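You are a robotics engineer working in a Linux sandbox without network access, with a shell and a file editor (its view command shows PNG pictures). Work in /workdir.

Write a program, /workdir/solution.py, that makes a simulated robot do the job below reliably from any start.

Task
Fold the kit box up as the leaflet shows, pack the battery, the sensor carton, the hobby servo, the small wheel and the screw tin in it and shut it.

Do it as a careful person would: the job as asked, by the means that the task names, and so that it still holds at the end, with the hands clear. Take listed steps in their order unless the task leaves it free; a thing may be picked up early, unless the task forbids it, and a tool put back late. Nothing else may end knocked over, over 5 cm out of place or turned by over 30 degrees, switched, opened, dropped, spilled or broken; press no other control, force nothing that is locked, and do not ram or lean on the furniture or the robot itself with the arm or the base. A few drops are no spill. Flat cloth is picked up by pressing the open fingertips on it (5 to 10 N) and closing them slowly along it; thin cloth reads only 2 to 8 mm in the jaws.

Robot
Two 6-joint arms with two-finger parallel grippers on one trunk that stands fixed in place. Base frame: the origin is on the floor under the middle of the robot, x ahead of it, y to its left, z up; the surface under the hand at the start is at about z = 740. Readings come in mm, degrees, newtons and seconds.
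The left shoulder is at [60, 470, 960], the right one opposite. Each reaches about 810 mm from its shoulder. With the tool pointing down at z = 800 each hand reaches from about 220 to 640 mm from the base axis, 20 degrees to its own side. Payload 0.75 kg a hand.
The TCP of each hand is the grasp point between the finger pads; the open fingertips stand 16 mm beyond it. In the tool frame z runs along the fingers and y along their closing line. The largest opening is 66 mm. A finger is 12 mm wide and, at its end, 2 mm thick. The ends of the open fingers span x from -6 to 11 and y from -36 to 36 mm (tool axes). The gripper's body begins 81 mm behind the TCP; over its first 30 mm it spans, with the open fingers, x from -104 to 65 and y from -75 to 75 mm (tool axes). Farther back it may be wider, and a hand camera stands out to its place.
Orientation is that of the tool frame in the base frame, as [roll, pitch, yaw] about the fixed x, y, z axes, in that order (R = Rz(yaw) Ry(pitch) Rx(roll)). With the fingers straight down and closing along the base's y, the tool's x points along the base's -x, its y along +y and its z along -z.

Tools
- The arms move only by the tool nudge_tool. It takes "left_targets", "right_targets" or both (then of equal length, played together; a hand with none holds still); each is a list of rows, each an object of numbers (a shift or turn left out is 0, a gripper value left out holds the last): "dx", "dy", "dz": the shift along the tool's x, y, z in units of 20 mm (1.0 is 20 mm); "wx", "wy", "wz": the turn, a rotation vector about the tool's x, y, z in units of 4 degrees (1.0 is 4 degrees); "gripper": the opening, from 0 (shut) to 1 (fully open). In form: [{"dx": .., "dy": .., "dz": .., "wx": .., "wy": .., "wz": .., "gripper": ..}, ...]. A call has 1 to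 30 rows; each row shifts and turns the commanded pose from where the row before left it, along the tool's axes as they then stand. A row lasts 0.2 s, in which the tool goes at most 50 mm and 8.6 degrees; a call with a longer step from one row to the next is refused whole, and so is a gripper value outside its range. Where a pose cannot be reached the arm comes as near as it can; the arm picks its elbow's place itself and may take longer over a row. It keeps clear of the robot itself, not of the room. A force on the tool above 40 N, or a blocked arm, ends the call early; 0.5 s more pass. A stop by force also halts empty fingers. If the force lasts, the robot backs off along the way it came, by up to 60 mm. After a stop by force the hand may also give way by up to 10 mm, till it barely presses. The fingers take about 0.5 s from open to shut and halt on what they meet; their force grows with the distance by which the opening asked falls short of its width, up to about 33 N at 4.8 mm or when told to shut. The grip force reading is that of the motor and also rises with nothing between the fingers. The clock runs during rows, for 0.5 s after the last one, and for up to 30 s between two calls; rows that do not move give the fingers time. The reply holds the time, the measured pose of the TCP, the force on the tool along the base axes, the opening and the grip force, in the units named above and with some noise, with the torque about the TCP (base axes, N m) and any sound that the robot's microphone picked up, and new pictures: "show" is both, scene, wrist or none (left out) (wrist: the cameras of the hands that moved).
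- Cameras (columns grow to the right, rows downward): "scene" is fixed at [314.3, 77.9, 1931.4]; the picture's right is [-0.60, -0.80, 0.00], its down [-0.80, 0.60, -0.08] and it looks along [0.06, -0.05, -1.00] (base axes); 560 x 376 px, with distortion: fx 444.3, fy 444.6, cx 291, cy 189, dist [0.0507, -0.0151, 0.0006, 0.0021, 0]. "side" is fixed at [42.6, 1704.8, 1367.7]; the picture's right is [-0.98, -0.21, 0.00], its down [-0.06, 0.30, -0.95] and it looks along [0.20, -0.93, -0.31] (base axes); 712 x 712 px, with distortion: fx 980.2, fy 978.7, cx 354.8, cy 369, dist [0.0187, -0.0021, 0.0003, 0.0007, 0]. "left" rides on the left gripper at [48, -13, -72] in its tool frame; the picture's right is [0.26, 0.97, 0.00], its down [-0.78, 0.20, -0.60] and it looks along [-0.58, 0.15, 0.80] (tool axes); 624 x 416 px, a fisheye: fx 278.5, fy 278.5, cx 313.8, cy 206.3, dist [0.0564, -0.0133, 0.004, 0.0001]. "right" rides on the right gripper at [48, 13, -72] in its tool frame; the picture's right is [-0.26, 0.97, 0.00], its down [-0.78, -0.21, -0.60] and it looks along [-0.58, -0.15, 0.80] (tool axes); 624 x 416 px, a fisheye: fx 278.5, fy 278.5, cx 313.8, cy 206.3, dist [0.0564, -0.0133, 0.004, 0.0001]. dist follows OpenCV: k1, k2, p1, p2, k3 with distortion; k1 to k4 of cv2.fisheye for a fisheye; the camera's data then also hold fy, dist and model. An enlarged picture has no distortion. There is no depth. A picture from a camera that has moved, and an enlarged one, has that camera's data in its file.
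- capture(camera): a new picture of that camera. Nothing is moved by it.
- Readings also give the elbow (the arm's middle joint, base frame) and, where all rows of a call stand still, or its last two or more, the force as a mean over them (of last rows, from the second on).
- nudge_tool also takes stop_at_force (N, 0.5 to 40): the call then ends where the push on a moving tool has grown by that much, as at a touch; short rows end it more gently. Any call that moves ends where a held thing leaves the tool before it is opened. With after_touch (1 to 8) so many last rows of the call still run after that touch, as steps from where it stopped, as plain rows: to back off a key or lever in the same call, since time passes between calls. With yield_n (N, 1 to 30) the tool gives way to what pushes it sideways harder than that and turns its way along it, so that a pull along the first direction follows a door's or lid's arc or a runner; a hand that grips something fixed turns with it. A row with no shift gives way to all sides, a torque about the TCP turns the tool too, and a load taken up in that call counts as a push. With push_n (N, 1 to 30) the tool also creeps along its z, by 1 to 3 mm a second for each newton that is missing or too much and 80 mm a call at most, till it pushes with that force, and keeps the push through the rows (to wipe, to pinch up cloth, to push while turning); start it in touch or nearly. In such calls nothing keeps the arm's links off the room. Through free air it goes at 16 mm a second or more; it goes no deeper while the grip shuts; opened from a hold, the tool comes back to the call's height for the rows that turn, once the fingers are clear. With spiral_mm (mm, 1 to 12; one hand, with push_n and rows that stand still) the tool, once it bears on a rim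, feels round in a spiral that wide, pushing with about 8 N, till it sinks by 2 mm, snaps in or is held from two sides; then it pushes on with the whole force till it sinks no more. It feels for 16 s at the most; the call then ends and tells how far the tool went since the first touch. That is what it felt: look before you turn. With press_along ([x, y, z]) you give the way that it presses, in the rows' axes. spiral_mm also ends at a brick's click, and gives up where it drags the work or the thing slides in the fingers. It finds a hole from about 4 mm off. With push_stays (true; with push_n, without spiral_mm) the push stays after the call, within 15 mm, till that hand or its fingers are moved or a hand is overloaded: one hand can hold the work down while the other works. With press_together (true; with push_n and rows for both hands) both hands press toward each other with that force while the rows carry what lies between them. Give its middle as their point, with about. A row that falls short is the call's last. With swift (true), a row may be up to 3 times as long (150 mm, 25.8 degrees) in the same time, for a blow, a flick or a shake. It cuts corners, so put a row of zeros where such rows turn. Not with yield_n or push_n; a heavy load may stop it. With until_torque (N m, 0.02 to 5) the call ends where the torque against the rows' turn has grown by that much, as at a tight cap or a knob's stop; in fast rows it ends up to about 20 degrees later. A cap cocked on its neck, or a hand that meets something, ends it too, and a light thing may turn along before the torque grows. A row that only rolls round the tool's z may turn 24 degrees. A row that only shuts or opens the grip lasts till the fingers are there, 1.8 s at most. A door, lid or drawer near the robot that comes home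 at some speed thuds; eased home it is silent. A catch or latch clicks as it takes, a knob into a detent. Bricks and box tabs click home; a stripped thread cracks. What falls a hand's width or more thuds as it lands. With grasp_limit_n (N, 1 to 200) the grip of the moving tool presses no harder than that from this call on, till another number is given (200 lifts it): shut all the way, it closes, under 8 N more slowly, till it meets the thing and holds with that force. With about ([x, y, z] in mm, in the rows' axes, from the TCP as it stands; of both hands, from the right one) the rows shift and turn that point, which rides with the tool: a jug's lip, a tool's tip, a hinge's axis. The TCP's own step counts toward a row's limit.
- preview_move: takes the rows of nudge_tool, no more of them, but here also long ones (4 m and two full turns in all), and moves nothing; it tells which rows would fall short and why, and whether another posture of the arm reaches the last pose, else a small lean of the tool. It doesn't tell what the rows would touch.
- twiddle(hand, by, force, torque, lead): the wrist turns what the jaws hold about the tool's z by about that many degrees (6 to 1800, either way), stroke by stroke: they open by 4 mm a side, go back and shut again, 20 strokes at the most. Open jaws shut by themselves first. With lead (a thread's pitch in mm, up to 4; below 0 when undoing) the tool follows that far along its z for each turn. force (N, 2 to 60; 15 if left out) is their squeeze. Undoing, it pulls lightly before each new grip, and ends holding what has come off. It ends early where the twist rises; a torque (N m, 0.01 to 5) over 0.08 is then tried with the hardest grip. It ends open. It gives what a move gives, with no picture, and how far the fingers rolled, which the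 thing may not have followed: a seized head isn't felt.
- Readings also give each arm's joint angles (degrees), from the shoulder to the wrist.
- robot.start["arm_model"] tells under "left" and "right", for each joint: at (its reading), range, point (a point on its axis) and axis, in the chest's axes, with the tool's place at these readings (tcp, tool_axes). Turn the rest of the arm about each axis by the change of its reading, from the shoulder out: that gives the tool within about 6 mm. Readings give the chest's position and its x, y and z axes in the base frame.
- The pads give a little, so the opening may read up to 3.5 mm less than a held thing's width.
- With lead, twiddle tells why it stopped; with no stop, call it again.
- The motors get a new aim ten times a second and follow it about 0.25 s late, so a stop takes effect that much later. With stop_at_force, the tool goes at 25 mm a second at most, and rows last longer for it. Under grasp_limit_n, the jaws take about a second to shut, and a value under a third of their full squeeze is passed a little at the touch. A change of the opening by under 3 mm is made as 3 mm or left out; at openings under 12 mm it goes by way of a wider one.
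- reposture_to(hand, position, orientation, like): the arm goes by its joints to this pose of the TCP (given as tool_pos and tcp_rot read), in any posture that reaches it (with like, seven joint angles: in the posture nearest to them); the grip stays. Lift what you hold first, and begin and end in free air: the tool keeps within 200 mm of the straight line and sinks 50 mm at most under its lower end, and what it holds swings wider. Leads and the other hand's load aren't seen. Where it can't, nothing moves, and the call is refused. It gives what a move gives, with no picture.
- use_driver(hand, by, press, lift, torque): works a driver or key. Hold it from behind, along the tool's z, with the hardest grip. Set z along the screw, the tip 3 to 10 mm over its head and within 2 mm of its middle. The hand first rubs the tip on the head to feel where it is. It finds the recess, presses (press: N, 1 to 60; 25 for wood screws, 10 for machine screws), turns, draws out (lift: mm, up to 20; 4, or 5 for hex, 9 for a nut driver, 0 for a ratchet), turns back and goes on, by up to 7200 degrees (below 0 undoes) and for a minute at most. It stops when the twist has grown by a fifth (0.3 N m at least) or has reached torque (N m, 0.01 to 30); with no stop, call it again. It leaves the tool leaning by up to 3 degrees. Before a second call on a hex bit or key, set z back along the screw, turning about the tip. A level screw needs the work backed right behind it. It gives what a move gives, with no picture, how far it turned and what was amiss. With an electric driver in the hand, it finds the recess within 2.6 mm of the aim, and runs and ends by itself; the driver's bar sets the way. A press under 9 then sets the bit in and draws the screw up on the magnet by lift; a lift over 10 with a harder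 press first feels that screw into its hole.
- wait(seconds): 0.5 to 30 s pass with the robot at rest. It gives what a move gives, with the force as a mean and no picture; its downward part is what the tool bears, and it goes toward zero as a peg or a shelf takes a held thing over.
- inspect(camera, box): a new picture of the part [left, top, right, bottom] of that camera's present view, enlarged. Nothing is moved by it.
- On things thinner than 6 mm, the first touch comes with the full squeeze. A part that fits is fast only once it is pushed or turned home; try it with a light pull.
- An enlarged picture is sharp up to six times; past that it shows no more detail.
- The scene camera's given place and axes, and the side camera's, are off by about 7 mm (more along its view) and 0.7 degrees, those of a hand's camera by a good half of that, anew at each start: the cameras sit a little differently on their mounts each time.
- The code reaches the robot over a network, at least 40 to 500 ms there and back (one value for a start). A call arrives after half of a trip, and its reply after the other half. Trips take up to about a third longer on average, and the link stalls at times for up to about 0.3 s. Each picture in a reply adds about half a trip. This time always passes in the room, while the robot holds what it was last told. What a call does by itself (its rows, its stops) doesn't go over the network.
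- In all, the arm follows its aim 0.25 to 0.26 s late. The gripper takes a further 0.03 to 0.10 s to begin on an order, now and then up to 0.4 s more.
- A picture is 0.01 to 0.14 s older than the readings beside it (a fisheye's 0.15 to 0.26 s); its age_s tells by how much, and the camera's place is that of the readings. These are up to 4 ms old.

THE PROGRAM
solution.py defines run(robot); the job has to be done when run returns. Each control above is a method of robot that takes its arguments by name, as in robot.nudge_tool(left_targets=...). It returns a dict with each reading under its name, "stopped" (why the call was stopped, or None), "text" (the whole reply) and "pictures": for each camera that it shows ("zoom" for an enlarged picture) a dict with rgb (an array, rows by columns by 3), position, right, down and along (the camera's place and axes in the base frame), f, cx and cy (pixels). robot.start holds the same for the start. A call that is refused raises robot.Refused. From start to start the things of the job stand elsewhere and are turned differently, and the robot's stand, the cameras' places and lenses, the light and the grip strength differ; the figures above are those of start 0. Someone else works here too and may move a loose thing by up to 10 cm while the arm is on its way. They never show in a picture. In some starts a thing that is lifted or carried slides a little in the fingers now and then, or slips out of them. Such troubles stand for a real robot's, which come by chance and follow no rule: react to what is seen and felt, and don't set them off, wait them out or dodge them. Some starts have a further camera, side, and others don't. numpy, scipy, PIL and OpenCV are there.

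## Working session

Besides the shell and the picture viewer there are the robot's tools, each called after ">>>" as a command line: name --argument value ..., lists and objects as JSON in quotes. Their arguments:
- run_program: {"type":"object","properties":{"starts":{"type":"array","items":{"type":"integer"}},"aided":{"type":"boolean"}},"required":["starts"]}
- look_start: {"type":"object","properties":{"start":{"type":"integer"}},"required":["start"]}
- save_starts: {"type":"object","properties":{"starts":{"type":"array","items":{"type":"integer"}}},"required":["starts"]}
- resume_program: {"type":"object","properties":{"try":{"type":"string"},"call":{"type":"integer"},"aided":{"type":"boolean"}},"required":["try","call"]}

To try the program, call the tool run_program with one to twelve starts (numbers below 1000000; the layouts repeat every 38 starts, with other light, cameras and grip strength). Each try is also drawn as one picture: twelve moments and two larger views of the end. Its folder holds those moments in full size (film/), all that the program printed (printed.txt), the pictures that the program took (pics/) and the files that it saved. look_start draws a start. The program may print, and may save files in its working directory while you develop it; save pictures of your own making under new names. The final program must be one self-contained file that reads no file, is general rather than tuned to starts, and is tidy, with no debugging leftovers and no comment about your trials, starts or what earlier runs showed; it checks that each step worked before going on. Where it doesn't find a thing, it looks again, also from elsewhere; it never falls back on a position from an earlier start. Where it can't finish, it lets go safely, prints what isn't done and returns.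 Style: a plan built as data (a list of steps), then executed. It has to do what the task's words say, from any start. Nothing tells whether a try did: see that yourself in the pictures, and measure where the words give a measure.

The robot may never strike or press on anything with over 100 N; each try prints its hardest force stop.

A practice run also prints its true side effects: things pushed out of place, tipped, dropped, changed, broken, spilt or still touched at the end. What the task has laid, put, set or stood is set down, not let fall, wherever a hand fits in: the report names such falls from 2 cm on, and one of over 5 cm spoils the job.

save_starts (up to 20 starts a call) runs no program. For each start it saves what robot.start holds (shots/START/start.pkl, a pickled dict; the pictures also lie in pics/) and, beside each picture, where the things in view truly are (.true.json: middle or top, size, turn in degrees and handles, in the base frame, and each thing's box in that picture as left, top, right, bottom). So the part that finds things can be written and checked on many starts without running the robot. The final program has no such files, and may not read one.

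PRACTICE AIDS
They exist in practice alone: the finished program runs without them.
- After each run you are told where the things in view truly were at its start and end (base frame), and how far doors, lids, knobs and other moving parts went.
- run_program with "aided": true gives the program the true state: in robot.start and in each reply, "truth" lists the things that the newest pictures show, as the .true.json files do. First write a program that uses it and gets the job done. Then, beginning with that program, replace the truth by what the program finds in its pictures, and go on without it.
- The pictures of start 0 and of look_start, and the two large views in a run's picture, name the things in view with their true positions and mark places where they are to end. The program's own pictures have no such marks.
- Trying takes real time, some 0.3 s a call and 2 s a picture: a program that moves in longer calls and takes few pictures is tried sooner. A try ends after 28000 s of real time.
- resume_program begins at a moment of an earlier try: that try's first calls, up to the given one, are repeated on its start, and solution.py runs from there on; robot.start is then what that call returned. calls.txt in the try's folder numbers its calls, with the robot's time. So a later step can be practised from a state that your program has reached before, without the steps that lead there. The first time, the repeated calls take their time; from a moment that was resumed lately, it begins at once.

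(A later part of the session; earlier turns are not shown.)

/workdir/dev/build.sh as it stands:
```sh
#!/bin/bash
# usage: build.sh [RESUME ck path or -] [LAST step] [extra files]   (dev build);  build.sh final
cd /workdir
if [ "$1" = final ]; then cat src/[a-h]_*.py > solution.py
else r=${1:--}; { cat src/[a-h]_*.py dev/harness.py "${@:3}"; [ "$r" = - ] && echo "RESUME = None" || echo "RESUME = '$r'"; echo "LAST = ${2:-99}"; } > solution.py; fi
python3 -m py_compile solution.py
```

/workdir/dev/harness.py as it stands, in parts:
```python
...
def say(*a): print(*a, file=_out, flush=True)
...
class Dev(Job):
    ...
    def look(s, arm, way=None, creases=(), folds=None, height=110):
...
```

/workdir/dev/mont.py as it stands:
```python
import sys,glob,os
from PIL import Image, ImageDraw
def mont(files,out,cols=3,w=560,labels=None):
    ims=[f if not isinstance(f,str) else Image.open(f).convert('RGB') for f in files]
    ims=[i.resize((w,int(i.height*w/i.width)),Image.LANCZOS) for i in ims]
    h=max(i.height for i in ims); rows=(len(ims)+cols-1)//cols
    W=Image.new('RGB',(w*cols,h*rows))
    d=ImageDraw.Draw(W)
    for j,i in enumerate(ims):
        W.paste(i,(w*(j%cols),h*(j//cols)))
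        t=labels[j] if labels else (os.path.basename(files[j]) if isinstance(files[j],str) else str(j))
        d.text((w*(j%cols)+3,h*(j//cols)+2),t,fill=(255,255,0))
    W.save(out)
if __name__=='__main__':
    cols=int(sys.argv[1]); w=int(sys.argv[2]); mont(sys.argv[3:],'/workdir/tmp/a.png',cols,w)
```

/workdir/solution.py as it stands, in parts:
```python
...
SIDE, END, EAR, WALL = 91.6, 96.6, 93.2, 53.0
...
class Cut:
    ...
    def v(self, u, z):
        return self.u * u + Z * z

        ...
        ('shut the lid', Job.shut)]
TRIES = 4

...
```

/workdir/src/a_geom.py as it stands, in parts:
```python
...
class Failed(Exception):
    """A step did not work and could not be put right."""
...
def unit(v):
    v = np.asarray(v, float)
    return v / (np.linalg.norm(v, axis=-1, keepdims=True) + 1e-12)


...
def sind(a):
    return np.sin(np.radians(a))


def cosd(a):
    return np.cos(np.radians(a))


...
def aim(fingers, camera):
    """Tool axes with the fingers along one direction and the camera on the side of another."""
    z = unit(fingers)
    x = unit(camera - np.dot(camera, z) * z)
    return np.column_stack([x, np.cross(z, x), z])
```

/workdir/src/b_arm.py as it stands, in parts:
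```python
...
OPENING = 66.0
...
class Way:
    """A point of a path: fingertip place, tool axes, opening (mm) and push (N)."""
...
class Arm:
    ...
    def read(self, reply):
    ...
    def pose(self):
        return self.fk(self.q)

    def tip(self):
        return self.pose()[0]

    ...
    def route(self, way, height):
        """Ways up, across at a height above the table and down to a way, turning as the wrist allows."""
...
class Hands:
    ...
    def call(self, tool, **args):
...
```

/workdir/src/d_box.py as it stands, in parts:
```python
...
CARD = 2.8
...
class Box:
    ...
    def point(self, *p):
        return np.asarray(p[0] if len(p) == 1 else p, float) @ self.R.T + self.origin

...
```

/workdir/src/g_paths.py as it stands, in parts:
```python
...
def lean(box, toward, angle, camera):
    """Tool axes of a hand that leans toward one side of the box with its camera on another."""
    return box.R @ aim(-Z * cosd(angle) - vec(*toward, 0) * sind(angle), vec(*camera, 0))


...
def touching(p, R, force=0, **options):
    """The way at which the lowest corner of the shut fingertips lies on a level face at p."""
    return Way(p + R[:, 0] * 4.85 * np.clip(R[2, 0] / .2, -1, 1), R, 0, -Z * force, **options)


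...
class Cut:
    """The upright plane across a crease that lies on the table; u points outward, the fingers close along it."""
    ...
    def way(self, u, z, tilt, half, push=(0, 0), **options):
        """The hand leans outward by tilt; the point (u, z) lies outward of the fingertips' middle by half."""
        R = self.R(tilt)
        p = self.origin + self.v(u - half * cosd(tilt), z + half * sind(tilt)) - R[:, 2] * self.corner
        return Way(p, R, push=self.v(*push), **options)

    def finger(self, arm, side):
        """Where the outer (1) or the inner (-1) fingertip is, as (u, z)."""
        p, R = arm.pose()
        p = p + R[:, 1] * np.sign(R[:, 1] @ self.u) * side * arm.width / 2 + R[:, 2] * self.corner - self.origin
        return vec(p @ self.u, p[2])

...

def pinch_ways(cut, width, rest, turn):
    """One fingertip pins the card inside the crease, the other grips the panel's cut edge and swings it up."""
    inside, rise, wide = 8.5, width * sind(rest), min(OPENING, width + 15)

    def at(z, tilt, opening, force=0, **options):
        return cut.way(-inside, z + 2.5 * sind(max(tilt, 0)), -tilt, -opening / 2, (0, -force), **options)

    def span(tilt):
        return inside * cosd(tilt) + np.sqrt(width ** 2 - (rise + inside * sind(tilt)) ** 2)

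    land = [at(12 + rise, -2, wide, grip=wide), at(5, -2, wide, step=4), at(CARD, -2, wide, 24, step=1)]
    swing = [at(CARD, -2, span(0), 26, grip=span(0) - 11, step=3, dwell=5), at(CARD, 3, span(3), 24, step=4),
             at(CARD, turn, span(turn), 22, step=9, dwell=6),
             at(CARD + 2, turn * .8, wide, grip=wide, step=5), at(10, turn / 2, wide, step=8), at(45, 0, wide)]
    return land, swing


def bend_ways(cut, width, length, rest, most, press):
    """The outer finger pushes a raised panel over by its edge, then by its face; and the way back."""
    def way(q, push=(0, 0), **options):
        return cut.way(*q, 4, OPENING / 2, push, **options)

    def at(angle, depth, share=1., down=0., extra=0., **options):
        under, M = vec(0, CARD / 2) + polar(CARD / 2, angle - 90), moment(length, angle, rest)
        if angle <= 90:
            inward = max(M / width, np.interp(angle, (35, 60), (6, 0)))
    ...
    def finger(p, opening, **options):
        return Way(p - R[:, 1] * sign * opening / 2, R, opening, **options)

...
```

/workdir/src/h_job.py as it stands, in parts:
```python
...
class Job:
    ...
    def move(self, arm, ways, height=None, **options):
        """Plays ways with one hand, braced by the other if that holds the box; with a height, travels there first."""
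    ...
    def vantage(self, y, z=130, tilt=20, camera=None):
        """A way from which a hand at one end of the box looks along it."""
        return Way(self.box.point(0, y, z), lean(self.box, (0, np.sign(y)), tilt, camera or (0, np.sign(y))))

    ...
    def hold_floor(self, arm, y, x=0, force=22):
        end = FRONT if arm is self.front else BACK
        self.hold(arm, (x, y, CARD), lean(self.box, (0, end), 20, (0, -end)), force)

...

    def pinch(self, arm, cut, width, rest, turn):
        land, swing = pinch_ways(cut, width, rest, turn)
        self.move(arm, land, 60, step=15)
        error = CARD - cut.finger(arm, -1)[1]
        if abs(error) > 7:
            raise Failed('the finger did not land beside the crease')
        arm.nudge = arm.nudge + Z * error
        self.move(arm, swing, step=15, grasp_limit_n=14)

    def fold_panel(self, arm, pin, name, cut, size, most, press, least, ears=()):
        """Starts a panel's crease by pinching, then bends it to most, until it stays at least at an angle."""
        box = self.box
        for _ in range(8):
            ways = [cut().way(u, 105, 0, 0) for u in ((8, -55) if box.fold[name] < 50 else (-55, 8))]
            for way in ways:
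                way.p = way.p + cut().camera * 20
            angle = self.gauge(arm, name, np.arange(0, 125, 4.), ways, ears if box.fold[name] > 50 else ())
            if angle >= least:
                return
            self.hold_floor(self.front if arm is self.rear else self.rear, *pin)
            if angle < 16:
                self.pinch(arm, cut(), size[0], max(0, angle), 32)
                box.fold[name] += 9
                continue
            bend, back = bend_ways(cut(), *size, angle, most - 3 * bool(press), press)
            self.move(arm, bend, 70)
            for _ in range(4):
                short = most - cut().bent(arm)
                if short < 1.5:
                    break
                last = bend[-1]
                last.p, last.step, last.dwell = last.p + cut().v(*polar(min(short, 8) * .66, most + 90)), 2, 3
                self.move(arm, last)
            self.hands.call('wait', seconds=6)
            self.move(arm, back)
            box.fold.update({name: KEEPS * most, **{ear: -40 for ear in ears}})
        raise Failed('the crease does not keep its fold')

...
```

```bash
cd /workdir && cut -c1-200 runs/057_start1/out.txt | head -24; python3 dev/mont.py 4 480 runs/057_start1/z0*.jpg runs/057_start1/p0*.jpg
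```

```text
54 == 4 fold up the far side t=169
55  look l [378.8  52.6 177.3] err [-2.2  1.6 -0.7] share 0.83/2 s57 Ls=1(0) | Rs=94 Rbe=-40
56    miss [ 2.9  2.3 -1.3] l [-99 -69 106] F[ 2 -1  0] w66 | r [35 50  3] F[ 3  6 27] w0
57    miss [ 1.6 -0.7  0.7] l [-115  -51    4] F[ 2  0 23] w66 | r [35 50  3] F[ 2  5 25] w0
    land in [-10.1   3.5] out [55.9  1.1] w 66.0 0.0 T [0.09, -0.26, 0.06]
59   peek land Rs=94 Rbe=-40
60    miss [ 0.2 -1.   0.1] l [-113  -51    3] F[-8  5 15] w62 | r [35 50  3] F[ 4  7 29] w0
    shut in [-9.5  3. ] out [52.2  0.7] w 61.7 11.9 T [-0.07, 0.47, -0.11]
62   peek shut Rs=94 Rbe=-40
63    miss [-2.7 -1.9  0.7] l [-116  -52    6] F[-11   6  12] w55 | r [35 49  3] F[ 3  5 29] w0
    t3 in [-3.1  3.5] out [51.6  6.9] w 54.8 9.5 T [0.01, 0.29, -0.12]
65   peek t3 Rs=94 Rbe=-40 Ls=6
66    miss [ 0.2 -6.8 -3.2] l [-107  -57   18] F[-6  3  9] w48 | r [35 49  3] F[ 3  5 26] w0
    t32 in [-4.4  4. ] out [36.8 28.9] w 48.2 0.0 T [-0.02, 0.03, 0.03]
68   peek t32 Rs=94 Rbe=-40
CRASH Traceback (most recent call last):
  File "solution.py", line 1942, in run
    if not attempt(job, label, logged, *args):
           ~~~~~~~^^^^^^^^^^^^^^^^^^^^^^^^^^^
  File "solution.py", line 1788, in attempt
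    step(job, *arguments)
    ~~~~^^^^^^^^^^^^^^^^^
  File "solution.py", line 1939, in logged
    try: getattr(job, step.__name__)(*args)
```

View /workdir/tmp/a.png

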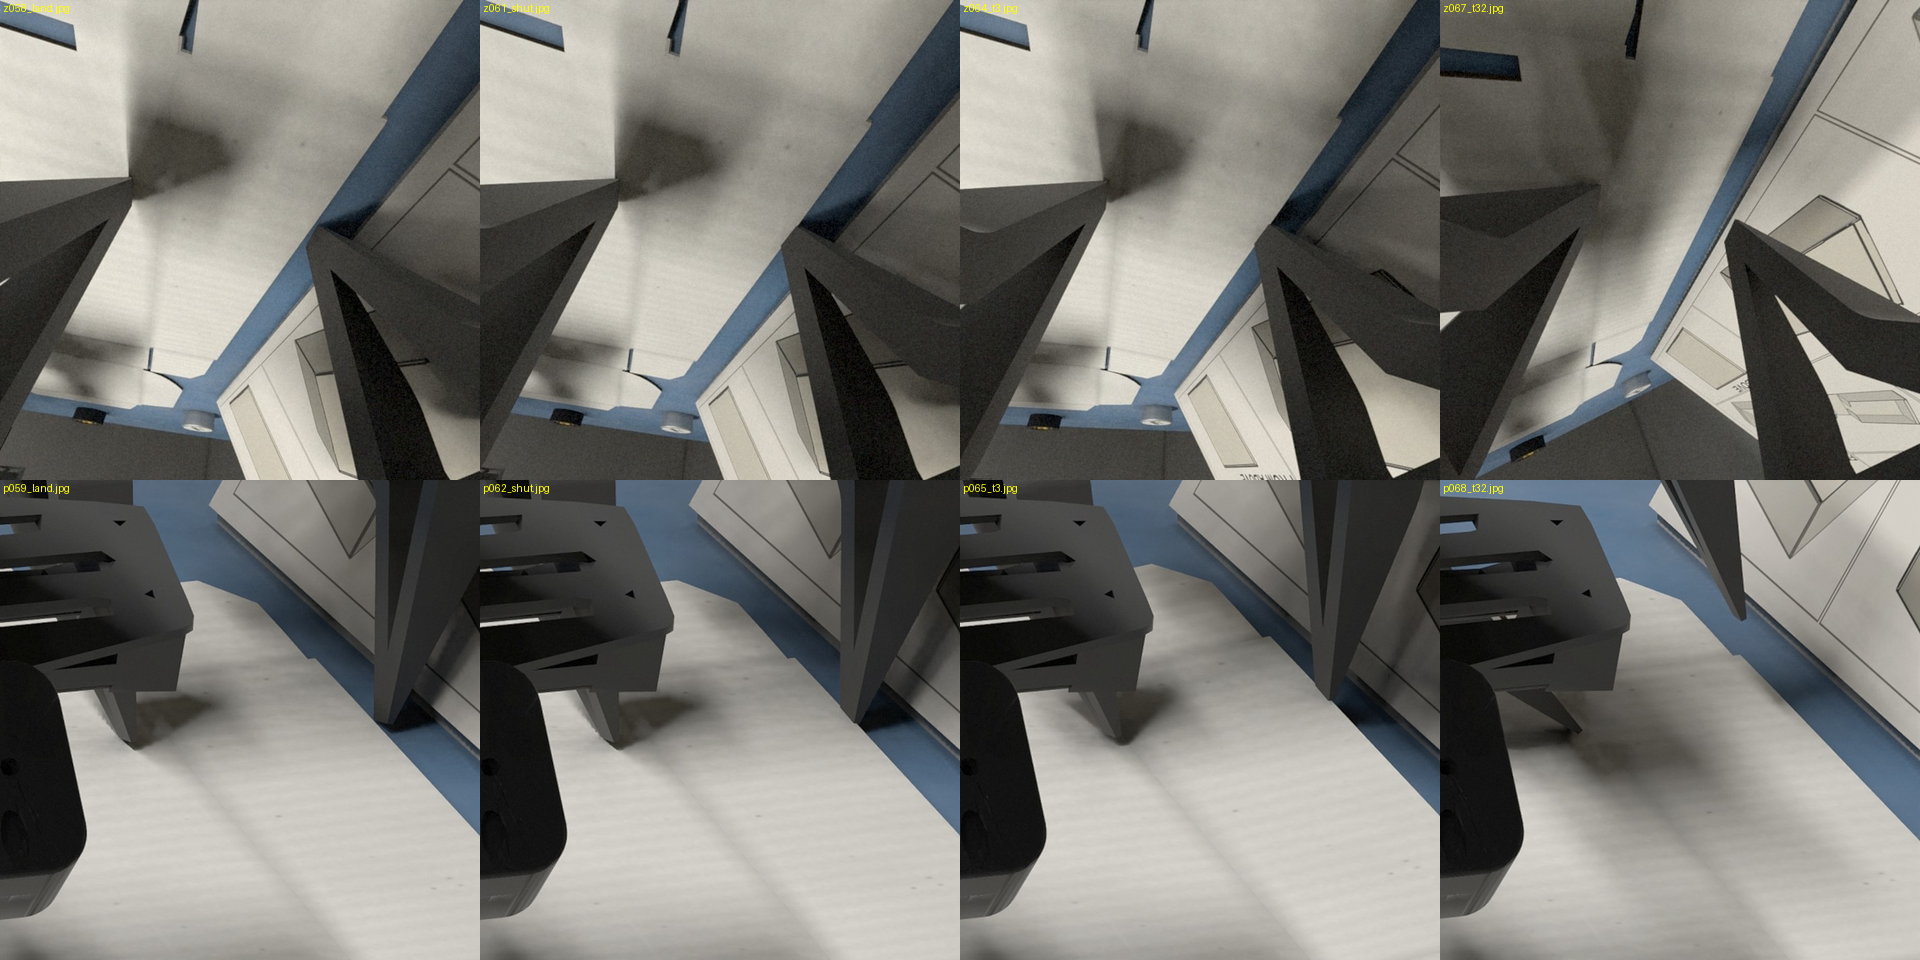

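```bash
cd /workdir && python3 - <<'E'
s=open('src/g_paths.py').read()
a=s.index('def pinch_ways'); b=s.index('def bend_ways')
s=s[:a]+'''def pinch_ways(cut, width, rest, turn, landed=8.5):
    """One fingertip pins the card inside the crease, the other grips the panel's cut edge and swings it up."""
    inside, rise, wide = 8.5, width * sind(rest), min(OPENING, width + 15)

    def at(z, tilt, opening, force=0, **options):
        return cut.way(-inside, z + 2.5 * sind(max(tilt, 0)), -tilt, -opening / 2, (0, -force), **options)

    def span(tilt):
        return landed * cosd(tilt) + np.sqrt(width ** 2 - (rise + landed * sind(tilt)) ** 2)

    land = [at(12 + rise, -2, wide, grip=wide), at(5, -2, wide, step=4), at(CARD, -2, wide, 24, step=1)]
    swing = [at(CARD, -2, span(0), 27, grip=span(0) - 13, step=3, dwell=4), at(CARD, 4, span(4) - 1, 27, step=6),
             at(CARD, turn, span(turn) - 3, 25, step=10, dwell=6),
             at(CARD + 2, turn * .8, wide, grip=wide, step=5), at(10, turn / 2, wide, step=8), at(45, 0, wide)]
    return land, swing


'''+s[b:]
open('src/g_paths.py','w').write(s)
s=open('src/h_job.py').read()
a=s.index('    def pinch(self'); b=s.index('    def fold_panel')
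s=s[:a]+'''    def pinch(self, arm, cut, width, rest, turn):
        self.move(arm, pinch_ways(cut, width, rest, turn)[0], 60, step=15)
        u, z = cut.finger(arm, -1)
        if abs(z - CARD) > 7:
            raise Failed('the finger did not land beside the crease')
        self.move(arm, pinch_ways(cut, width, rest, turn, -u)[1], step=15, grasp_limit_n=12)
        arm.nudge = arm.nudge + Z * (CARD - z)

'''+s[b:]
open('src/h_job.py','w').write(s)
E
cat > dev/x1.py <<'E'
def pinch(s, arm, cut, width, rest, turn):
    def rep(t):
        say('   ', t, 'in', cut.finger(arm, -1), 'out', cut.finger(arm, 1), 'w', arm.width, s.hands.reply[arm.name + '_gripper_force'], 'T', s.hands.reply[arm.name + '_ft_torque'])
    s.move(arm, pinch_ways(cut, width, rest, turn)[0], 60, step=15); rep('land')
    u, z = cut.finger(arm, -1)
    swing = pinch_ways(cut, width, rest, turn, -u)[1]
    swing[2].dwell = 2
    s.move(arm, swing[:3], step=15, grasp_limit_n=12); rep('top')
    s.move(arm, swing[3:], step=15)
    arm.nudge = arm.nudge + Z * (CARD - z)
Dev.pinch = pinch
E
dev/build.sh 056_start1/ck_54.pkl 5 dev/x1.py
```

```text
(no output)
```

>>> resume_program --try "056_start1" --call 54 --aided true

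```text
start 1: the program ran to its end; ended at 236 s after 24 calls; force stops 0; side effects: none; picture: runs/058_start1/film.png
truly, at the start (base frame, mm): kit box middle [373.0, 34.0, 741.0], turned 168.0 degrees; battery middle [309.0, 475.0, 749.0], turned -81.0 degrees; kit box inside top [372.0, 32.0, 743.0], turned 168.0 degrees; sensor carton middle [578.0, 318.0, 750.0], turned 172.0 degrees; hobby servo middle [338.0, 389.0, 750.0], turned -110.0 degrees; small wheel middle [364.0, -425.0, 750.0], turned -38.0 degrees; screw tin middle [546.0, -292.0, 750.0], turned 117.0 degrees; kit box right front ear middle [283.0, 178.0, 741.0], turned to -0.0 degrees (shut 90.0, open 0.0); kit box right back ear middle [232.0, -62.0, 741.0], turned to 0.0 degrees (shut 90.0, open 0.0); kit box back wall middle [347.0, -87.0, 741.0], turned to -0.0 degrees (shut 90.0, open 0.0); kit box front wall middle [398.0, 154.0, 741.0], turned to -0.0 degrees (shut 90.0, open 0.0); kit box wall top middle [404.0, 184.0, 741.0], turned to -0.0 degrees (shut 90.0, open 0.0); kit box inner wall middle [411.0, 212.0, 741.0], turned to -0.0 degrees (shut 90.0, open 0.0); kit box right side middle [257.0, 58.0, 741.0], turned to 0.0 degrees (shut 90.0, open 0.0); kit box right lid wing middle [216.0, -183.0, 741.0], turned to 0.0 degrees (shut 90.0, open 0.0); kit box lid middle [323.0, -202.0, 741.0], turned to 0.0 degrees (shut 90.0, open 0.0)
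truly, at the end (base frame, mm): kit box middle [372.0, 57.0, 741.0], turned -177.0 degrees; battery middle [309.0, 475.0, 749.0], turned -81.0 degrees; kit box inside top [372.0, 55.0, 743.0], turned -177.0 degrees; sensor carton middle [578.0, 318.0, 750.0], turned 172.0 degrees; hobby servo middle [338.0, 389.0, 750.0], turned -110.0 degrees; small wheel middle [364.0, -425.0, 750.0], turned -38.0 degrees; screw tin middle [546.0, -292.0, 750.0], turned 117.0 degrees; kit box right side middle [282.0, 52.0, 768.0], turned to 93.6 degrees (shut 90.0, open 0.0); kit box left front ear middle [475.0, 178.0, 770.0], turned to -42.2 degrees (shut 90.0, open 0.0); kit box left side middle [461.0, 62.0, 768.0], turned to 95.0 degrees (shut 90.0, open 0.0); kit box right back ear middle [270.0, -64.0, 769.0], turned to -39.7 degrees (shut 90.0, open 0.0); kit box front wall middle [365.0, 180.0, 742.0], turned to 0.3 degrees (shut 90.0, open 0.0); kit box back wall middle [379.0, -66.0, 741.0], turned to -0.0 degrees (shut 90.0, open 0.0); kit box wall top middle [364.0, 210.0, 742.0], turned to -0.1 degrees (shut 90.0, open 0.0); kit box inner wall middle [362.0, 239.0, 742.0], turned to -0.0 degrees (shut 90.0, open 0.0); kit box left back ear middle [487.0, -52.0, 770.0], turned to -42.2 degrees (shut 90.0, open 0.0)
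truly, parts that move: kit box right front ear turns from 90 (shut) to 0 (open) degrees: -0 at the start, -39.8 to -0 on the way, -39.7 at the end; kit box right back ear turns from 90 (shut) to 0 (open) degrees: 0 at the start, -39.8 to 0 on the way, -39.7 at the end; kit box back wall turns from 90 (shut) to 0 (open) degrees: -0 at the start, -0 to 0.3 on the way, -0 at the end; kit box front wall turns from 90 (shut) to 0 (open) degrees: -0 at the start, -0 to 1 on the way, 0.3 at the end; kit box wall top turns from 90 (shut) to 0 (open) degrees: -0 at the start, -0.1 to -0 on the way, -0.1 at the end; kit box inner wall turns from 90 (shut) to 0 (open) degrees: -0 at the start, -0 to -0 on the way, -0 at the end; kit box right side turns from 90 (shut) to 0 (open) degrees: 0 at the start, 0 to 93.9 on the way, 93.6 at the end; kit box right lid wing turns from 90 (shut) to 0 (open) degrees: 0 at the start, 0 to 0 on the way, 0 at the end
```

```bash
cd /workdir && cut -c1-150 runs/058_start1/out.txt | head -40
```

```text
54 == 4 fold up the far side t=169
55  look l [378.4  53.8 177.2] err [-2.6  2.8 -0.8] share 0.85/2 s57 Ls=1(0) | Rs=94 Rbe=-40
56    miss [ 2.5  2.7 -1.2] l [-99 -69 106] F[2 0 0] w66 | r [34 50  3] F[ 1  3 24] w0
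57    miss [ 0.5 -1.7  0.7] l [-116  -52    4] F[-2  0 27] w66 | r [34 50  3] F[ 2  4 23] w0
    land in [-9.   3.6] out [57.  1.] w 66.0 0.1 T [0.22, -0.21, 0.02]
58    miss [ 3.6 -3.3 -2.3] l [-103  -54   18] F[-2  2 15] w46 | r [35 50  3] F[ 2  5 26] w0
    top in [-7.9  4.7] out [31.3 28.6] w 45.9 0.2 T [0.09, 0.19, 0.07]
60  look l [377.3  54.9 177.7] err [-3.7  2.9 -0.3] share 0.89/2 s71 Ls=3(2) | Rs=94 Rbe=-40 Ls=2
61    miss [-0.  -1.3 -0. ] l [-116  -52    3] F[-1  0 28] w66 | r [34 50  3] F[ 1  2 22] w0
    land in [-8.3  2.8] out [57.3  0.4] w 65.7 0.0 T [0.15, 0.32, -0.06]
62    miss [-5.1 -9.8 -1.5] l [-111  -60   18] F[-10   5  11] w50 | r [36 49  3] F[ 2  3 26] w0
    top in [-1.2  4.2] out [41.2 30.2] w 49.8 7.2 T [-0.08, -0.09, 0.05]
64  look l [373.4  58.6 179.9] err [-3.6  3.6 -1.1] share 0.90/2 s67 Ls=14(12) | front=1 Rs=94 Rbe=-40 Ls=12
65    miss [ 0.6 -1.7 -0.1] l [-116  -52    3] F[ 3 -3 31] w66 | r [34 51  3] F[ 0  0 22] w0
    land in [-8.9  2.8] out [56.7  0.3] w 65.7 0.7 T [0.32, -0.01, 0.0]
66    miss [-5.  -8.2 -0.8] l [-110  -59   19] F[-10   5  10] w50 | r [35 49  3] F[ 2  2 25] w0
    top in [-2.   4.3] out [40.3 30.6] w 49.8 6.2 T [-0.05, 0.03, -0.07]
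68  look l [370.3  60.7 181.3] err [-3.7  3.7 -0.7] share 0.87/2 s68 Ls=20(20) | front=1 Rs=94 Rbe=-40 Ls=20
70    miss [-4.5 -0.2  1.7] l [-31 -51  26] F[-7  2 17] w66 | r [34 50  3] F[ 2 -2 23] w0
71    miss [-4.5  0.1  2.9] l [-29 -50  23] F[-6  0 19] w66 | r [34 50  3] F[ 0 -4 23] w0
72    miss [-3.  -0.2 -0.2] l [-26 -51  18] F[-9  4 14] w66 | r [34 50  3] F[ 3  0 25] w0
75  look l [369.   58.3 182.3] err [-4.   0.3 -0.7] share 0.89/2 s76 Ls=96(95) Lfe=-43(-42) Lbe=-42(-42) | Rs=94 Rbe=-40 Ls=95 Lfe=-42 Lbe=-42
76   peek trouble Rs=94 Rbe=-40 Ls=95 Lfe=-42 Lbe=-42
78 DONE t=236
```

```bash
cd /workdir && cat > dev/x1.py <<'E'
def fold_side(s, which):
    F, K, box = s.front, s.rear, s.box
    s.look(F, s.vantage(-150))
    s.hold_floor(K, 45, 0, 28)
    p0 = box.point(0, -55, CARD)
    t = unit(np.cross(Z, p0 - F.points[1]))
    for name, R, w in (('shut flat', aim(-Z, Y), 0), ('shut pitch20', lean(box, (0, -1), 20, (0, -1)), 0),
                       ('pad edge', Cut(box, (0, 0), (-1, 0), (0, -1), 15).R(5), 40), ('back edge', Cut(box, (0, 0), (-1, 0), (0, -1), 15).R(-10), 0), ('back edge', Cut(box, (0, 0), (-1, 0), (0, -1), 0).R(-10), 0)):
        def W(p, f=0, **k):
            way = touching(p, R, f, **k); way.grip = w
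            if w: way.p = way.p + R[:, 1] * np.sign(R[2, 1]) * w / 2
            return way
        if name == 'pad edge':
            R = Cut(box, (0, 0), (-1, 0), (0, -1), 15).R(1); 
        a = p0 - t * 20
        s.hands.move({F: F.route(W(a + Z * 8), 30) + [W(a, 8, step=1.5)]})
        say(name, 'land', F.tip() - F.goal[0], F.force @ t, F.force[2])
        for d in (10, 20, 30, 45):
            s.hands.move({F: W(a + t * d, 8, step=5, dwell=2)})
            say('   ', d, 'moved %.1f' % (d + (F.tip() - F.goal[0]) @ t), 'Ft %.1f Fr %.1f Fz %.1f' % (F.force @ t, F.force @ np.cross(t, Z), F.force[2]))
        s.hands.call('wait', seconds=3)
        say('   wait', 'moved %.1f' % (d + (F.tip() - F.goal[0]) @ t), 'Ft %.1f Fr %.1f Fz %.1f' % (F.force @ t, F.force @ np.cross(t, Z), F.force[2]))
        p, R = F.pose()
        s.hands.move({F: [Way(p, R, push=-8 * Z, step=5), Way(p + Z * 10, R, step=3)]})
    s.look(F, s.vantage(-150))
Dev.fold_side = fold_side
E
dev/build.sh 056_start1/ck_54.pkl 5 dev/x1.py
```

```text
(no output)
```

>>> resume_program --try "056_start1" --call 54 --aided true

```text
start 1: the program ran to its end; ended at 261 s after 41 calls; force stops 4, the hardest at 42 N; side effects: none; picture: runs/059_start1/film.png
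truly, at the start (base frame, mm): kit box middle [373.0, 34.0, 741.0], turned 168.0 degrees; battery middle [309.0, 475.0, 749.0], turned -81.0 degrees; kit box inside top [372.0, 32.0, 743.0], turned 168.0 degrees; sensor carton middle [578.0, 318.0, 750.0], turned 172.0 degrees; hobby servo middle [338.0, 389.0, 750.0], turned -110.0 degrees; small wheel middle [364.0, -425.0, 750.0], turned -38.0 degrees; screw tin middle [546.0, -292.0, 750.0], turned 117.0 degrees; kit box right front ear middle [283.0, 178.0, 741.0], turned to -0.0 degrees (shut 90.0, open 0.0); kit box right back ear middle [232.0, -62.0, 741.0], turned to 0.0 degrees (shut 90.0, open 0.0); kit box back wall middle [347.0, -87.0, 741.0], turned to -0.0 degrees (shut 90.0, open 0.0); kit box front wall middle [398.0, 154.0, 741.0], turned to -0.0 degrees (shut 90.0, open 0.0); kit box wall top middle [404.0, 184.0, 741.0], turned to -0.0 degrees (shut 90.0, open 0.0); kit box inner wall middle [411.0, 212.0, 741.0], turned to -0.0 degrees (shut 90.0, open 0.0); kit box right side middle [257.0, 58.0, 741.0], turned to 0.0 degrees (shut 90.0, open 0.0); kit box right lid wing middle [216.0, -183.0, 741.0], turned to 0.0 degrees (shut 90.0, open 0.0); kit box lid middle [323.0, -202.0, 741.0], turned to 0.0 degrees (shut 90.0, open 0.0)
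truly, at the end (base frame, mm): kit box middle [383.0, 50.0, 741.0], turned 178.0 degrees; battery middle [309.0, 475.0, 749.0], turned -81.0 degrees; kit box inside top [383.0, 49.0, 743.0], turned 178.0 degrees; sensor carton middle [578.0, 318.0, 750.0], turned 172.0 degrees; hobby servo middle [338.0, 389.0, 750.0], turned -110.0 degrees; small wheel middle [364.0, -425.0, 750.0], turned -38.0 degrees; screw tin middle [546.0, -292.0, 750.0], turned 117.0 degrees; kit box right side middle [294.0, 53.0, 768.0], turned to 93.7 degrees (shut 90.0, open 0.0); kit box back wall middle [379.0, -73.0, 742.0], turned to 0.1 degrees (shut 90.0, open 0.0); kit box left side middle [501.0, 46.0, 742.0], turned to 0.1 degrees (shut 90.0, open 0.0); kit box right back ear middle [271.0, -62.0, 769.0], turned to -39.8 degrees (shut 90.0, open 0.0); kit box left back ear middle [497.0, -76.0, 742.0], turned to 0.2 degrees (shut 90.0, open 0.0); kit box right front ear middle [279.0, 170.0, 769.0], turned to -39.8 degrees (shut 90.0, open 0.0); kit box front wall middle [387.0, 174.0, 742.0], turned to 0.3 degrees (shut 90.0, open 0.0); kit box wall top middle [388.0, 203.0, 742.0], turned to -0.0 degrees (shut 90.0, open 0.0); kit box inner wall middle [389.0, 233.0, 742.0], turned to -0.0 degrees (shut 90.0, open 0.0)
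truly, parts that move: kit box right front ear turns from 90 (shut) to 0 (open) degrees: -0 at the start, -39.8 to -0 on the way, -39.8 at the end; kit box right back ear turns from 90 (shut) to 0 (open) degrees: 0 at the start, -39.8 to 0 on the way, -39.8 at the end; kit box back wall turns from 90 (shut) to 0 (open) degrees: -0 at the start, -0 to 0.2 on the way, 0.1 at the end; kit box front wall turns from 90 (shut) to 0 (open) degrees: -0 at the start, -0 to 0.3 on the way, 0.3 at the end; kit box wall top turns from 90 (shut) to 0 (open) degrees: -0 at the start, -0 to -0 on the way, -0 at the end; kit box inner wall turns from 90 (shut) to 0 (open) degrees: -0 at the start, -0 to -0 on the way, -0 at the end; kit box right side turns from 90 (shut) to 0 (open) degrees: 0 at the start, 0 to 93.9 on the way, 93.7 at the end; kit box right lid wing turns from 90 (shut) to 0 (open) degrees: 0 at the start, 0 to 0.4 on the way, 0.4 at the end
Trouble trying to fold up the far side: stopped in row 7 (right hand): the force on the tool passed its limit at 40 N (the readings are from after the stop) (hand on the other arm); the commanded pose is now the measured one
Trouble trying to fold up the far side: a hand fell short of its way
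Trouble trying to fold up the far side: stopped in row 7 (right hand): the force on the tool passed its limit at 40 N (the readings are from after the stop) (hand on the other arm); the commanded pose is now the measured one
Trouble trying to fold up the far side: stopped in row 7 (right hand): the force on the tool passed its limit at 40 N (the readings are from after the stop) (hand on the other arm); the commanded pose is now the measured one
```

```bash
cd /workdir && cut -c1-150 runs/059_start1/out.txt | head -50
```

```text
54 == 4 fold up the far side t=169
55  look l [377.7  51.  177.4] err [-3.3  0.  -0.6] share 0.82/1   | 
56    miss [ 3.2  2.3 -1.2] l [   0 -151  129] F[-3  1 -1] w66 | r [ 3 43  3] F[ 2  4 33] w0
57 !! {'left hand out of reach, approached as far as the arm can': 'row 6 (row 6: the arm would meet the other arm; short by 22.0 mm and 0.0 degrees)'
57 TROUBLE stopped in row 7 (right hand): the force on the tool passed its limit at 40 N (the readings are from after the stop) (hand on the other arm
57    at l [ 13 -49  32] F[-2  2 -1] w30 | r [ 1 44  4] F[0 1 5] w0
58   peek trouble Rs=94 Rfe=-40 Rbe=-40
60 !! {'right hand out of reach, approached as far as the arm can': 'row 9 (row 9: the arm would meet the other arm; short by 12.0 mm and 0.0 degrees)
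61 !! {'right hand out of reach, approached as far as the arm can': 'row 1 (row 1: the arm would meet the other arm; short by 4.0 mm and 0.0 degrees)'
66  look l [377.8  50.4 177.4] err [-4.2  0.4 -0.6] share 0.94/1   | 
67    miss [ 0.7  6.2 -1.2] l [   0 -150  131] F[ 1 -1  0] w66 | r [ 1 47  3] F[ 3  7 32] w0
68 !! {'left hand out of reach, approached as far as the arm can': 'row 6 (row 6: the arm would meet the other arm; short by 24.0 mm and 0.0 degrees)'
68 TROUBLE a hand fell short of its way ['fold_side', 'move', 'play']
68    at l [  7 -46  37] F[  8 -14  10] w30 | r [ 0 47  3] F[ 9 -2 38] w0
69   peek trouble Rs=94 Rfe=-40 Rbe=-40
72 !! {'right hand out of reach, approached as far as the arm can': 'row 9 (row 9: the arm would meet the other arm; short by 13.0 mm and 0.0 degrees)
73 !! {'right hand out of reach, approached as far as the arm can': 'row 1 (row 1: the arm would meet the other arm; short by 4.0 mm and 0.0 degrees)'
78  look l [379.   50.5 177.4] err [-4.   0.5 -0.6] share 0.91/1   | 
79    miss [ 2.5  3.9 -1.3] l [   0 -150  131] F[ 2 -1  0] w66 | r [ 2 44  3] F[ 2  5 34] w0
80 !! {'left hand out of reach, approached as far as the arm can': 'row 6 (row 6: the arm would meet the other arm; short by 23.0 mm and 0.0 degrees)'
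80 TROUBLE stopped in row 7 (right hand): the force on the tool passed its limit at 40 N (the readings are from after the stop) (hand on the other arm
80    at l [ 12 -48  33] F[ 0 -1  2] w30 | r [ 2 45  4] F[ 4  2 10] w0
81   peek trouble Rs=94 Rfe=-40 Rbe=-40
83 !! {'right hand out of reach, approached as far as the arm can': 'row 9 (row 9: the arm would meet the other arm; short by 11.0 mm and 0.0 degrees)
84 !! {'right hand out of reach, approached as far as the arm can': 'row 1 (row 1: the arm would meet the other arm; short by 4.0 mm and 0.0 degrees)'
89  look l [379.   50.5 177.3] err [-4.   0.5 -0.7] share 0.90/1   | 
90    miss [ 1.9  4.3 -1.1] l [   0 -148  131] F[1 0 0] w66 | r [ 2 45  3] F[ 3  7 34] w0
91 !! {'left hand out of reach, approached as far as the arm can': 'row 6 (row 6: the arm would meet the other arm; short by 23.0 mm and 0.0 degrees)'
91 TROUBLE stopped in row 7 (right hand): the force on the tool passed its limit at 40 N (the readings are from after the stop) (hand on the other arm
91    at l [ 13 -46  37] F[0 0 4] w30 | r [ 2 45  4] F[ 3  1 10] w0
92   peek trouble Rs=94 Rfe=-40 Rbe=-40
94 !! {'right hand out of reach, approached as far as the arm can': 'row 9 (row 9: the arm would meet the other arm; short by 21.0 mm and 0.0 degrees)
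95 !! {'right hand out of reach, approached as far as the arm can': 'row 1 (row 1: the arm would meet the other arm; short by 4.0 mm and 0.0 degrees)'
95 GAVE UP fold up the far side
```

```bash
cd /workdir && sed -i 's/s.hold_floor(K, 45, 0, 28)/s.hold_floor(K, 88, 0, 25)/; s/aim(-Z, Y), 0)/aim(-Z, -Y), 0)/' dev/x1.py && dev/build.sh 056_start1/ck_54.pkl 5 dev/x1.py && sed -i 's/^TRIES = 4/TRIES = 1/' solution.py
```

```text
(no output)
```

>>> resume_program --try "056_start1" --call 54 --aided true

```text
start 1: the program ran to its end; ended at 275 s after 43 calls; force stops 0; side effects: none; picture: runs/060_start1/film.png
truly, at the start (base frame, mm): kit box middle [373.0, 34.0, 741.0], turned 168.0 degrees; battery middle [309.0, 475.0, 749.0], turned -81.0 degrees; kit box inside top [372.0, 32.0, 743.0], turned 168.0 degrees; sensor carton middle [578.0, 318.0, 750.0], turned 172.0 degrees; hobby servo middle [338.0, 389.0, 750.0], turned -110.0 degrees; small wheel middle [364.0, -425.0, 750.0], turned -38.0 degrees; screw tin middle [546.0, -292.0, 750.0], turned 117.0 degrees; kit box right front ear middle [283.0, 178.0, 741.0], turned to -0.0 degrees (shut 90.0, open 0.0); kit box right back ear middle [232.0, -62.0, 741.0], turned to 0.0 degrees (shut 90.0, open 0.0); kit box back wall middle [347.0, -87.0, 741.0], turned to -0.0 degrees (shut 90.0, open 0.0); kit box front wall middle [398.0, 154.0, 741.0], turned to -0.0 degrees (shut 90.0, open 0.0); kit box wall top middle [404.0, 184.0, 741.0], turned to -0.0 degrees (shut 90.0, open 0.0); kit box inner wall middle [411.0, 212.0, 741.0], turned to -0.0 degrees (shut 90.0, open 0.0); kit box right side middle [257.0, 58.0, 741.0], turned to 0.0 degrees (shut 90.0, open 0.0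); kit box right lid wing middle [216.0, -183.0, 741.0], turned to 0.0 degrees (shut 90.0, open 0.0); kit box lid middle [323.0, -202.0, 741.0], turned to 0.0 degrees (shut 90.0, open 0.0)
truly, at the end (base frame, mm): kit box middle [385.0, 53.0, 741.0], turned 177.0 degrees; battery middle [309.0, 475.0, 749.0], turned -81.0 degrees; kit box inside top [385.0, 51.0, 743.0], turned 177.0 degrees; sensor carton middle [578.0, 318.0, 750.0], turned 172.0 degrees; hobby servo middle [338.0, 389.0, 750.0], turned -110.0 degrees; small wheel middle [364.0, -425.0, 750.0], turned -38.0 degrees; screw tin middle [546.0, -292.0, 750.0], turned 117.0 degrees; kit box back wall middle [378.0, -70.0, 742.0], turned to 0.3 degrees (shut 90.0, open 0.0); kit box wall top middle [394.0, 206.0, 742.0], turned to -0.0 degrees (shut 90.0, open 0.0); kit box front wall middle [392.0, 176.0, 742.0], turned to 0.1 degrees (shut 90.0, open 0.0); kit box inner wall middle [395.0, 235.0, 742.0], turned to -0.0 degrees (shut 90.0, open 0.0); kit box right back ear middle [270.0, -57.0, 769.0], turned to -39.7 degrees (shut 90.0, open 0.0); kit box right front ear middle [283.0, 174.0, 769.0], turned to -39.7 degrees (shut 90.0, open 0.0); kit box right side middle [295.0, 58.0, 768.0], turned to 93.7 degrees (shut 90.0, open 0.0); kit box left back ear middle [496.0, -76.0, 742.0], turned to 0.3 degrees (shut 90.0, open 0.0); kit box left front ear middle [510.0, 169.0, 742.0], turned to -0.0 degrees (shut 90.0, open 0.0)
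truly, parts that move: kit box right front ear turns from 90 (shut) to 0 (open) degrees: -0 at the start, -39.8 to -0 on the way, -39.7 at the end; kit box right back ear turns from 90 (shut) to 0 (open) degrees: 0 at the start, -39.8 to 0 on the way, -39.7 at the end; kit box back wall turns from 90 (shut) to 0 (open) degrees: -0 at the start, -0 to 0.5 on the way, 0.3 at the end; kit box front wall turns from 90 (shut) to 0 (open) degrees: -0 at the start, -0 to 0.1 on the way, 0.1 at the end; kit box wall top turns from 90 (shut) to 0 (open) degrees: -0 at the start, -0 to -0 on the way, -0 at the end; kit box inner wall turns from 90 (shut) to 0 (open) degrees: -0 at the start, -0 to -0 on the way, -0 at the end; kit box right side turns from 90 (shut) to 0 (open) degrees: 0 at the start, 0 to 93.9 on the way, 93.7 at the end; kit box right lid wing turns from 90 (shut) to 0 (open) degrees: 0 at the start, 0 to 0 on the way, 0 at the end
```

```bash
cd /workdir && cut -c1-150 runs/060_start1/out.txt | head -50
```

```text
54 == 4 fold up the far side t=169
55  look l [377.6  51.1 177.5] err [-3.4  0.1 -0.5] share 0.86/1   | 
56    miss [ 1.3  3.  -1. ] l [   0 -151  129] F[-2  1 -2] w66 | r [ 1 86  3] F[ 1  4 25] w0
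shut flat land [-1.1  2.2  0.3] 0.30756891538983683 16.5
    10 moved 0.6 Ft -2.5 Fr -7.7 Fz 14.0
    20 moved 0.6 Ft -4.7 Fr -9.5 Fz 16.9
    30 moved 0.8 Ft -7.7 Fr -3.2 Fz 13.4
    45 moved 15.7 Ft -7.8 Fr -3.7 Fz 12.5
   wait moved 28.6 Ft -5.8 Fr -1.7 Fz 9.4
shut pitch20 land [-2.1  1.4  0.8] 1.5939476553898395 14.6
    10 moved -0.7 Ft -2.7 Fr -9.6 Fz 16.7
    20 moved 2.3 Ft -4.3 Fr -3.8 Fz 11.4
    30 moved 6.1 Ft -6.1 Fr -1.9 Fz 11.5
    45 moved 18.3 Ft -8.0 Fr -1.5 Fz 12.7
   wait moved 26.5 Ft -5.2 Fr -0.4 Fz 9.5
pad edge land [-2.1  2.4  0.9] 0.8859277350176844 13.4
    10 moved 0.3 Ft -2.6 Fr -8.8 Fz 14.4
    20 moved 1.1 Ft -4.9 Fr -8.5 Fz 15.0
    30 moved 9.5 Ft -6.3 Fr -4.0 Fz 12.6
    45 moved 26.1 Ft -5.6 Fr -1.4 Fz 10.2
   wait moved 27.0 Ft -5.2 Fr -2.0 Fz 9.5
back edge land [-6.  -0.6  0.7] -0.4980849003820682 17.8
    10 moved -5.0 Ft -3.4 Fr -9.3 Fz 14.1
    20 moved 2.6 Ft -5.0 Fr -2.5 Fz 9.4
    30 moved 12.5 Ft -5.0 Fr -1.8 Fz 9.7
    45 moved 24.9 Ft -6.5 Fr -1.6 Fz 11.3
   wait moved 27.4 Ft -4.9 Fr -1.7 Fz 9.5
back edge land [-1.6  2.4  0.1] 0.549119328955703 13.2
    10 moved 0.5 Ft -2.8 Fr -7.8 Fz 14.0
    20 moved 0.5 Ft -4.9 Fr -7.2 Fz 18.6
    30 moved 0.8 Ft -8.1 Fr -3.8 Fz 16.2
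    45 moved 20.3 Ft -6.9 Fr -2.8 Fz 12.5
   wait moved 25.0 Ft -5.6 Fr -2.8 Fz 10.7
94  look l [380.6  52.6 176.2] err [-4.4 -0.4 -0.8] share 0.89/1   | 
95   peek trouble Rs=94 Rbe=-40
97 DONE t=275
```

```bash
cd /workdir && cat > dev/x1.py <<'E'
def fold_side(s, which):
    F, K, box = s.front, s.rear, s.box
    sg = which * s.near; name = ('side', sg)
    for G, P, N, fast, y in SETS:
        cut = lambda: Cut(box, (sg * SIDE, y), (sg, 0), (0, -1), 15)
        def gauge():
            w = cut().way(8, 105, 0, 0); w.p = w.p + cut().camera * 20
            return s.gauge(F, name, np.arange(0, 60, 4.), [w])
        gauge(); at0 = box.at.copy()
        s.hold_floor(K, 52 + (y + 50), -32 * sg)
        c = cut(); width = 51.7
        s.move(F, pinch_ways(c, width, 0, 32)[0], 60, step=15)
        u, z = c.finger(F, -1)
        swing = pinch_ways(c, width, 0, 32, -u)[1]
        for w in swing[:3]: w.push = c.v(-P, -N)
        swing[2].push = c.v(-P - 2, -N + 2)
        swing[2].dwell = 2
        swing[1].step, swing[2].step = (6, 10) if fast else (3, 5)
        s.move(F, swing[:3], step=15, grasp_limit_n=G)
        top = c.finger(F, -1), F.width, s.hands.reply[F.name + '_gripper_force']
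        s.move(F, swing[3:], step=15)
        F.nudge = F.nudge + Z * (CARD - z)
        a = gauge()
        say('RESULT', (G, P, N, fast, y), 'landed %.1f %.1f' % (u, z), 'top', top, 'rest %.0f' % a, 'moved', box.at - at0)
        if a > 1.5:
            p, R = box.point(sg * (SIDE + 40), y, CARD), cut().R(0)
            s.move(F, [touching(p + Z * 25, R), touching(p + Z * 3, R, step=5), touching(p, R, 8, step=1.5, dwell=30), touching(p + Z * 3, R, step=1)], 60)
        box.fold[name] = 0
Dev.fold_side = fold_side
SETS = [(10, 4, 29, 1, -50), (12, 0, 27, 1, -50), (12, 3, 31, 1, -50), (10, 4, 29, 0, -50), (9, 2, 29, 1, -50), (14, 0, 32, 1, -50)]
E
dev/build.sh 056_start1/ck_54.pkl 5 dev/x1.py && sed -i 's/^TRIES = 4/TRIES = 1/' solution.py
```

```text
(no output)
```

>>> resume_program --try "056_start1" --call 54 --aided true

```text
start 1: the program ran to its end; ended at 318 s after 46 calls; force stops 0; side effects: none; picture: runs/061_start1/film.png
truly, at the start (base frame, mm): kit box middle [373.0, 34.0, 741.0], turned 168.0 degrees; battery middle [309.0, 475.0, 749.0], turned -81.0 degrees; kit box inside top [372.0, 32.0, 743.0], turned 168.0 degrees; sensor carton middle [578.0, 318.0, 750.0], turned 172.0 degrees; hobby servo middle [338.0, 389.0, 750.0], turned -110.0 degrees; small wheel middle [364.0, -425.0, 750.0], turned -38.0 degrees; screw tin middle [546.0, -292.0, 750.0], turned 117.0 degrees; kit box right front ear middle [283.0, 178.0, 741.0], turned to -0.0 degrees (shut 90.0, open 0.0); kit box right back ear middle [232.0, -62.0, 741.0], turned to 0.0 degrees (shut 90.0, open 0.0); kit box back wall middle [347.0, -87.0, 741.0], turned to -0.0 degrees (shut 90.0, open 0.0); kit box front wall middle [398.0, 154.0, 741.0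], turned to -0.0 degrees (shut 90.0, open 0.0); kit box wall top middle [404.0, 184.0, 741.0], turned to -0.0 degrees (shut 90.0, open 0.0); kit box inner wall middle [411.0, 212.0, 741.0], turned to -0.0 degrees (shut 90.0, open 0.0); kit box right side middle [257.0, 58.0, 741.0], turned to 0.0 degrees (shut 90.0, open 0.0); kit box right lid wing middle [216.0, -183.0, 741.0], turned to 0.0 degrees (shut 90.0, open 0.0); kit box lid middle [323.0, -202.0, 741.0], turned to 0.0 degrees (shut 90.0, open 0.0)
truly, at the end (base frame, mm): kit box middle [369.0, 56.0, 741.0], turned -176.0 degrees; battery middle [309.0, 475.0, 749.0], turned -81.0 degrees; kit box inside top [369.0, 54.0, 743.0], turned -176.0 degrees; sensor carton middle [578.0, 318.0, 750.0], turned 172.0 degrees; hobby servo middle [338.0, 389.0, 750.0], turned -110.0 degrees; small wheel middle [364.0, -425.0, 750.0], turned -38.0 degrees; screw tin middle [546.0, -292.0, 750.0], turned 117.0 degrees; kit box right side middle [280.0, 49.0, 768.0], turned to 93.4 degrees (shut 90.0, open 0.0); kit box right back ear middle [270.0, -68.0, 769.0], turned to -39.6 degrees (shut 90.0, open 0.0); kit box left side middle [487.0, 65.0, 745.0], turned to 8.2 degrees (shut 90.0, open 0.0); leaflet middle [640.0, 39.0, 873.0], turned -89.0 degrees; kit box back wall middle [379.0, -67.0, 742.0], turned to 0.0 degrees (shut 90.0, open 0.0); kit box left front ear middle [477.0, 187.0, 745.0], turned to 0.1 degrees (shut 90.0, open 0.0); kit box front wall middle [360.0, 179.0, 742.0], turned to 0.8 degrees (shut 90.0, open 0.0); kit box left back ear middle [496.0, -57.0, 746.0], turned to 1.2 degrees (shut 90.0, open 0.0); kit box right front ear middle [252.0, 163.0, 769.0], turned to -39.6 degrees (shut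 90.0, open 0.0)
truly, parts that move: kit box right front ear turns from 90 (shut) to 0 (open) degrees: -0 at the start, -39.8 to -0 on the way, -39.6 at the end; kit box right back ear turns from 90 (shut) to 0 (open) degrees: 0 at the start, -39.8 to 0 on the way, -39.6 at the end; kit box back wall turns from 90 (shut) to 0 (open) degrees: -0 at the start, -0 to 0.3 on the way, 0 at the end; kit box front wall turns from 90 (shut) to 0 (open) degrees: -0 at the start, -0 to 1 on the way, 0.8 at the end; kit box wall top turns from 90 (shut) to 0 (open) degrees: -0 at the start, -0.1 to -0 on the way, -0.1 at the end; kit box inner wall turns from 90 (shut) to 0 (open) degrees: -0 at the start, -0 to -0 on the way, -0 at the end; kit box right side turns from 90 (shut) to 0 (open) degrees: 0 at the start, 0 to 93.9 on the way, 93.4 at the end; kit box right lid wing turns from 90 (shut) to 0 (open) degrees: 0 at the start, 0 to 0 on the way, 0 at the end
```

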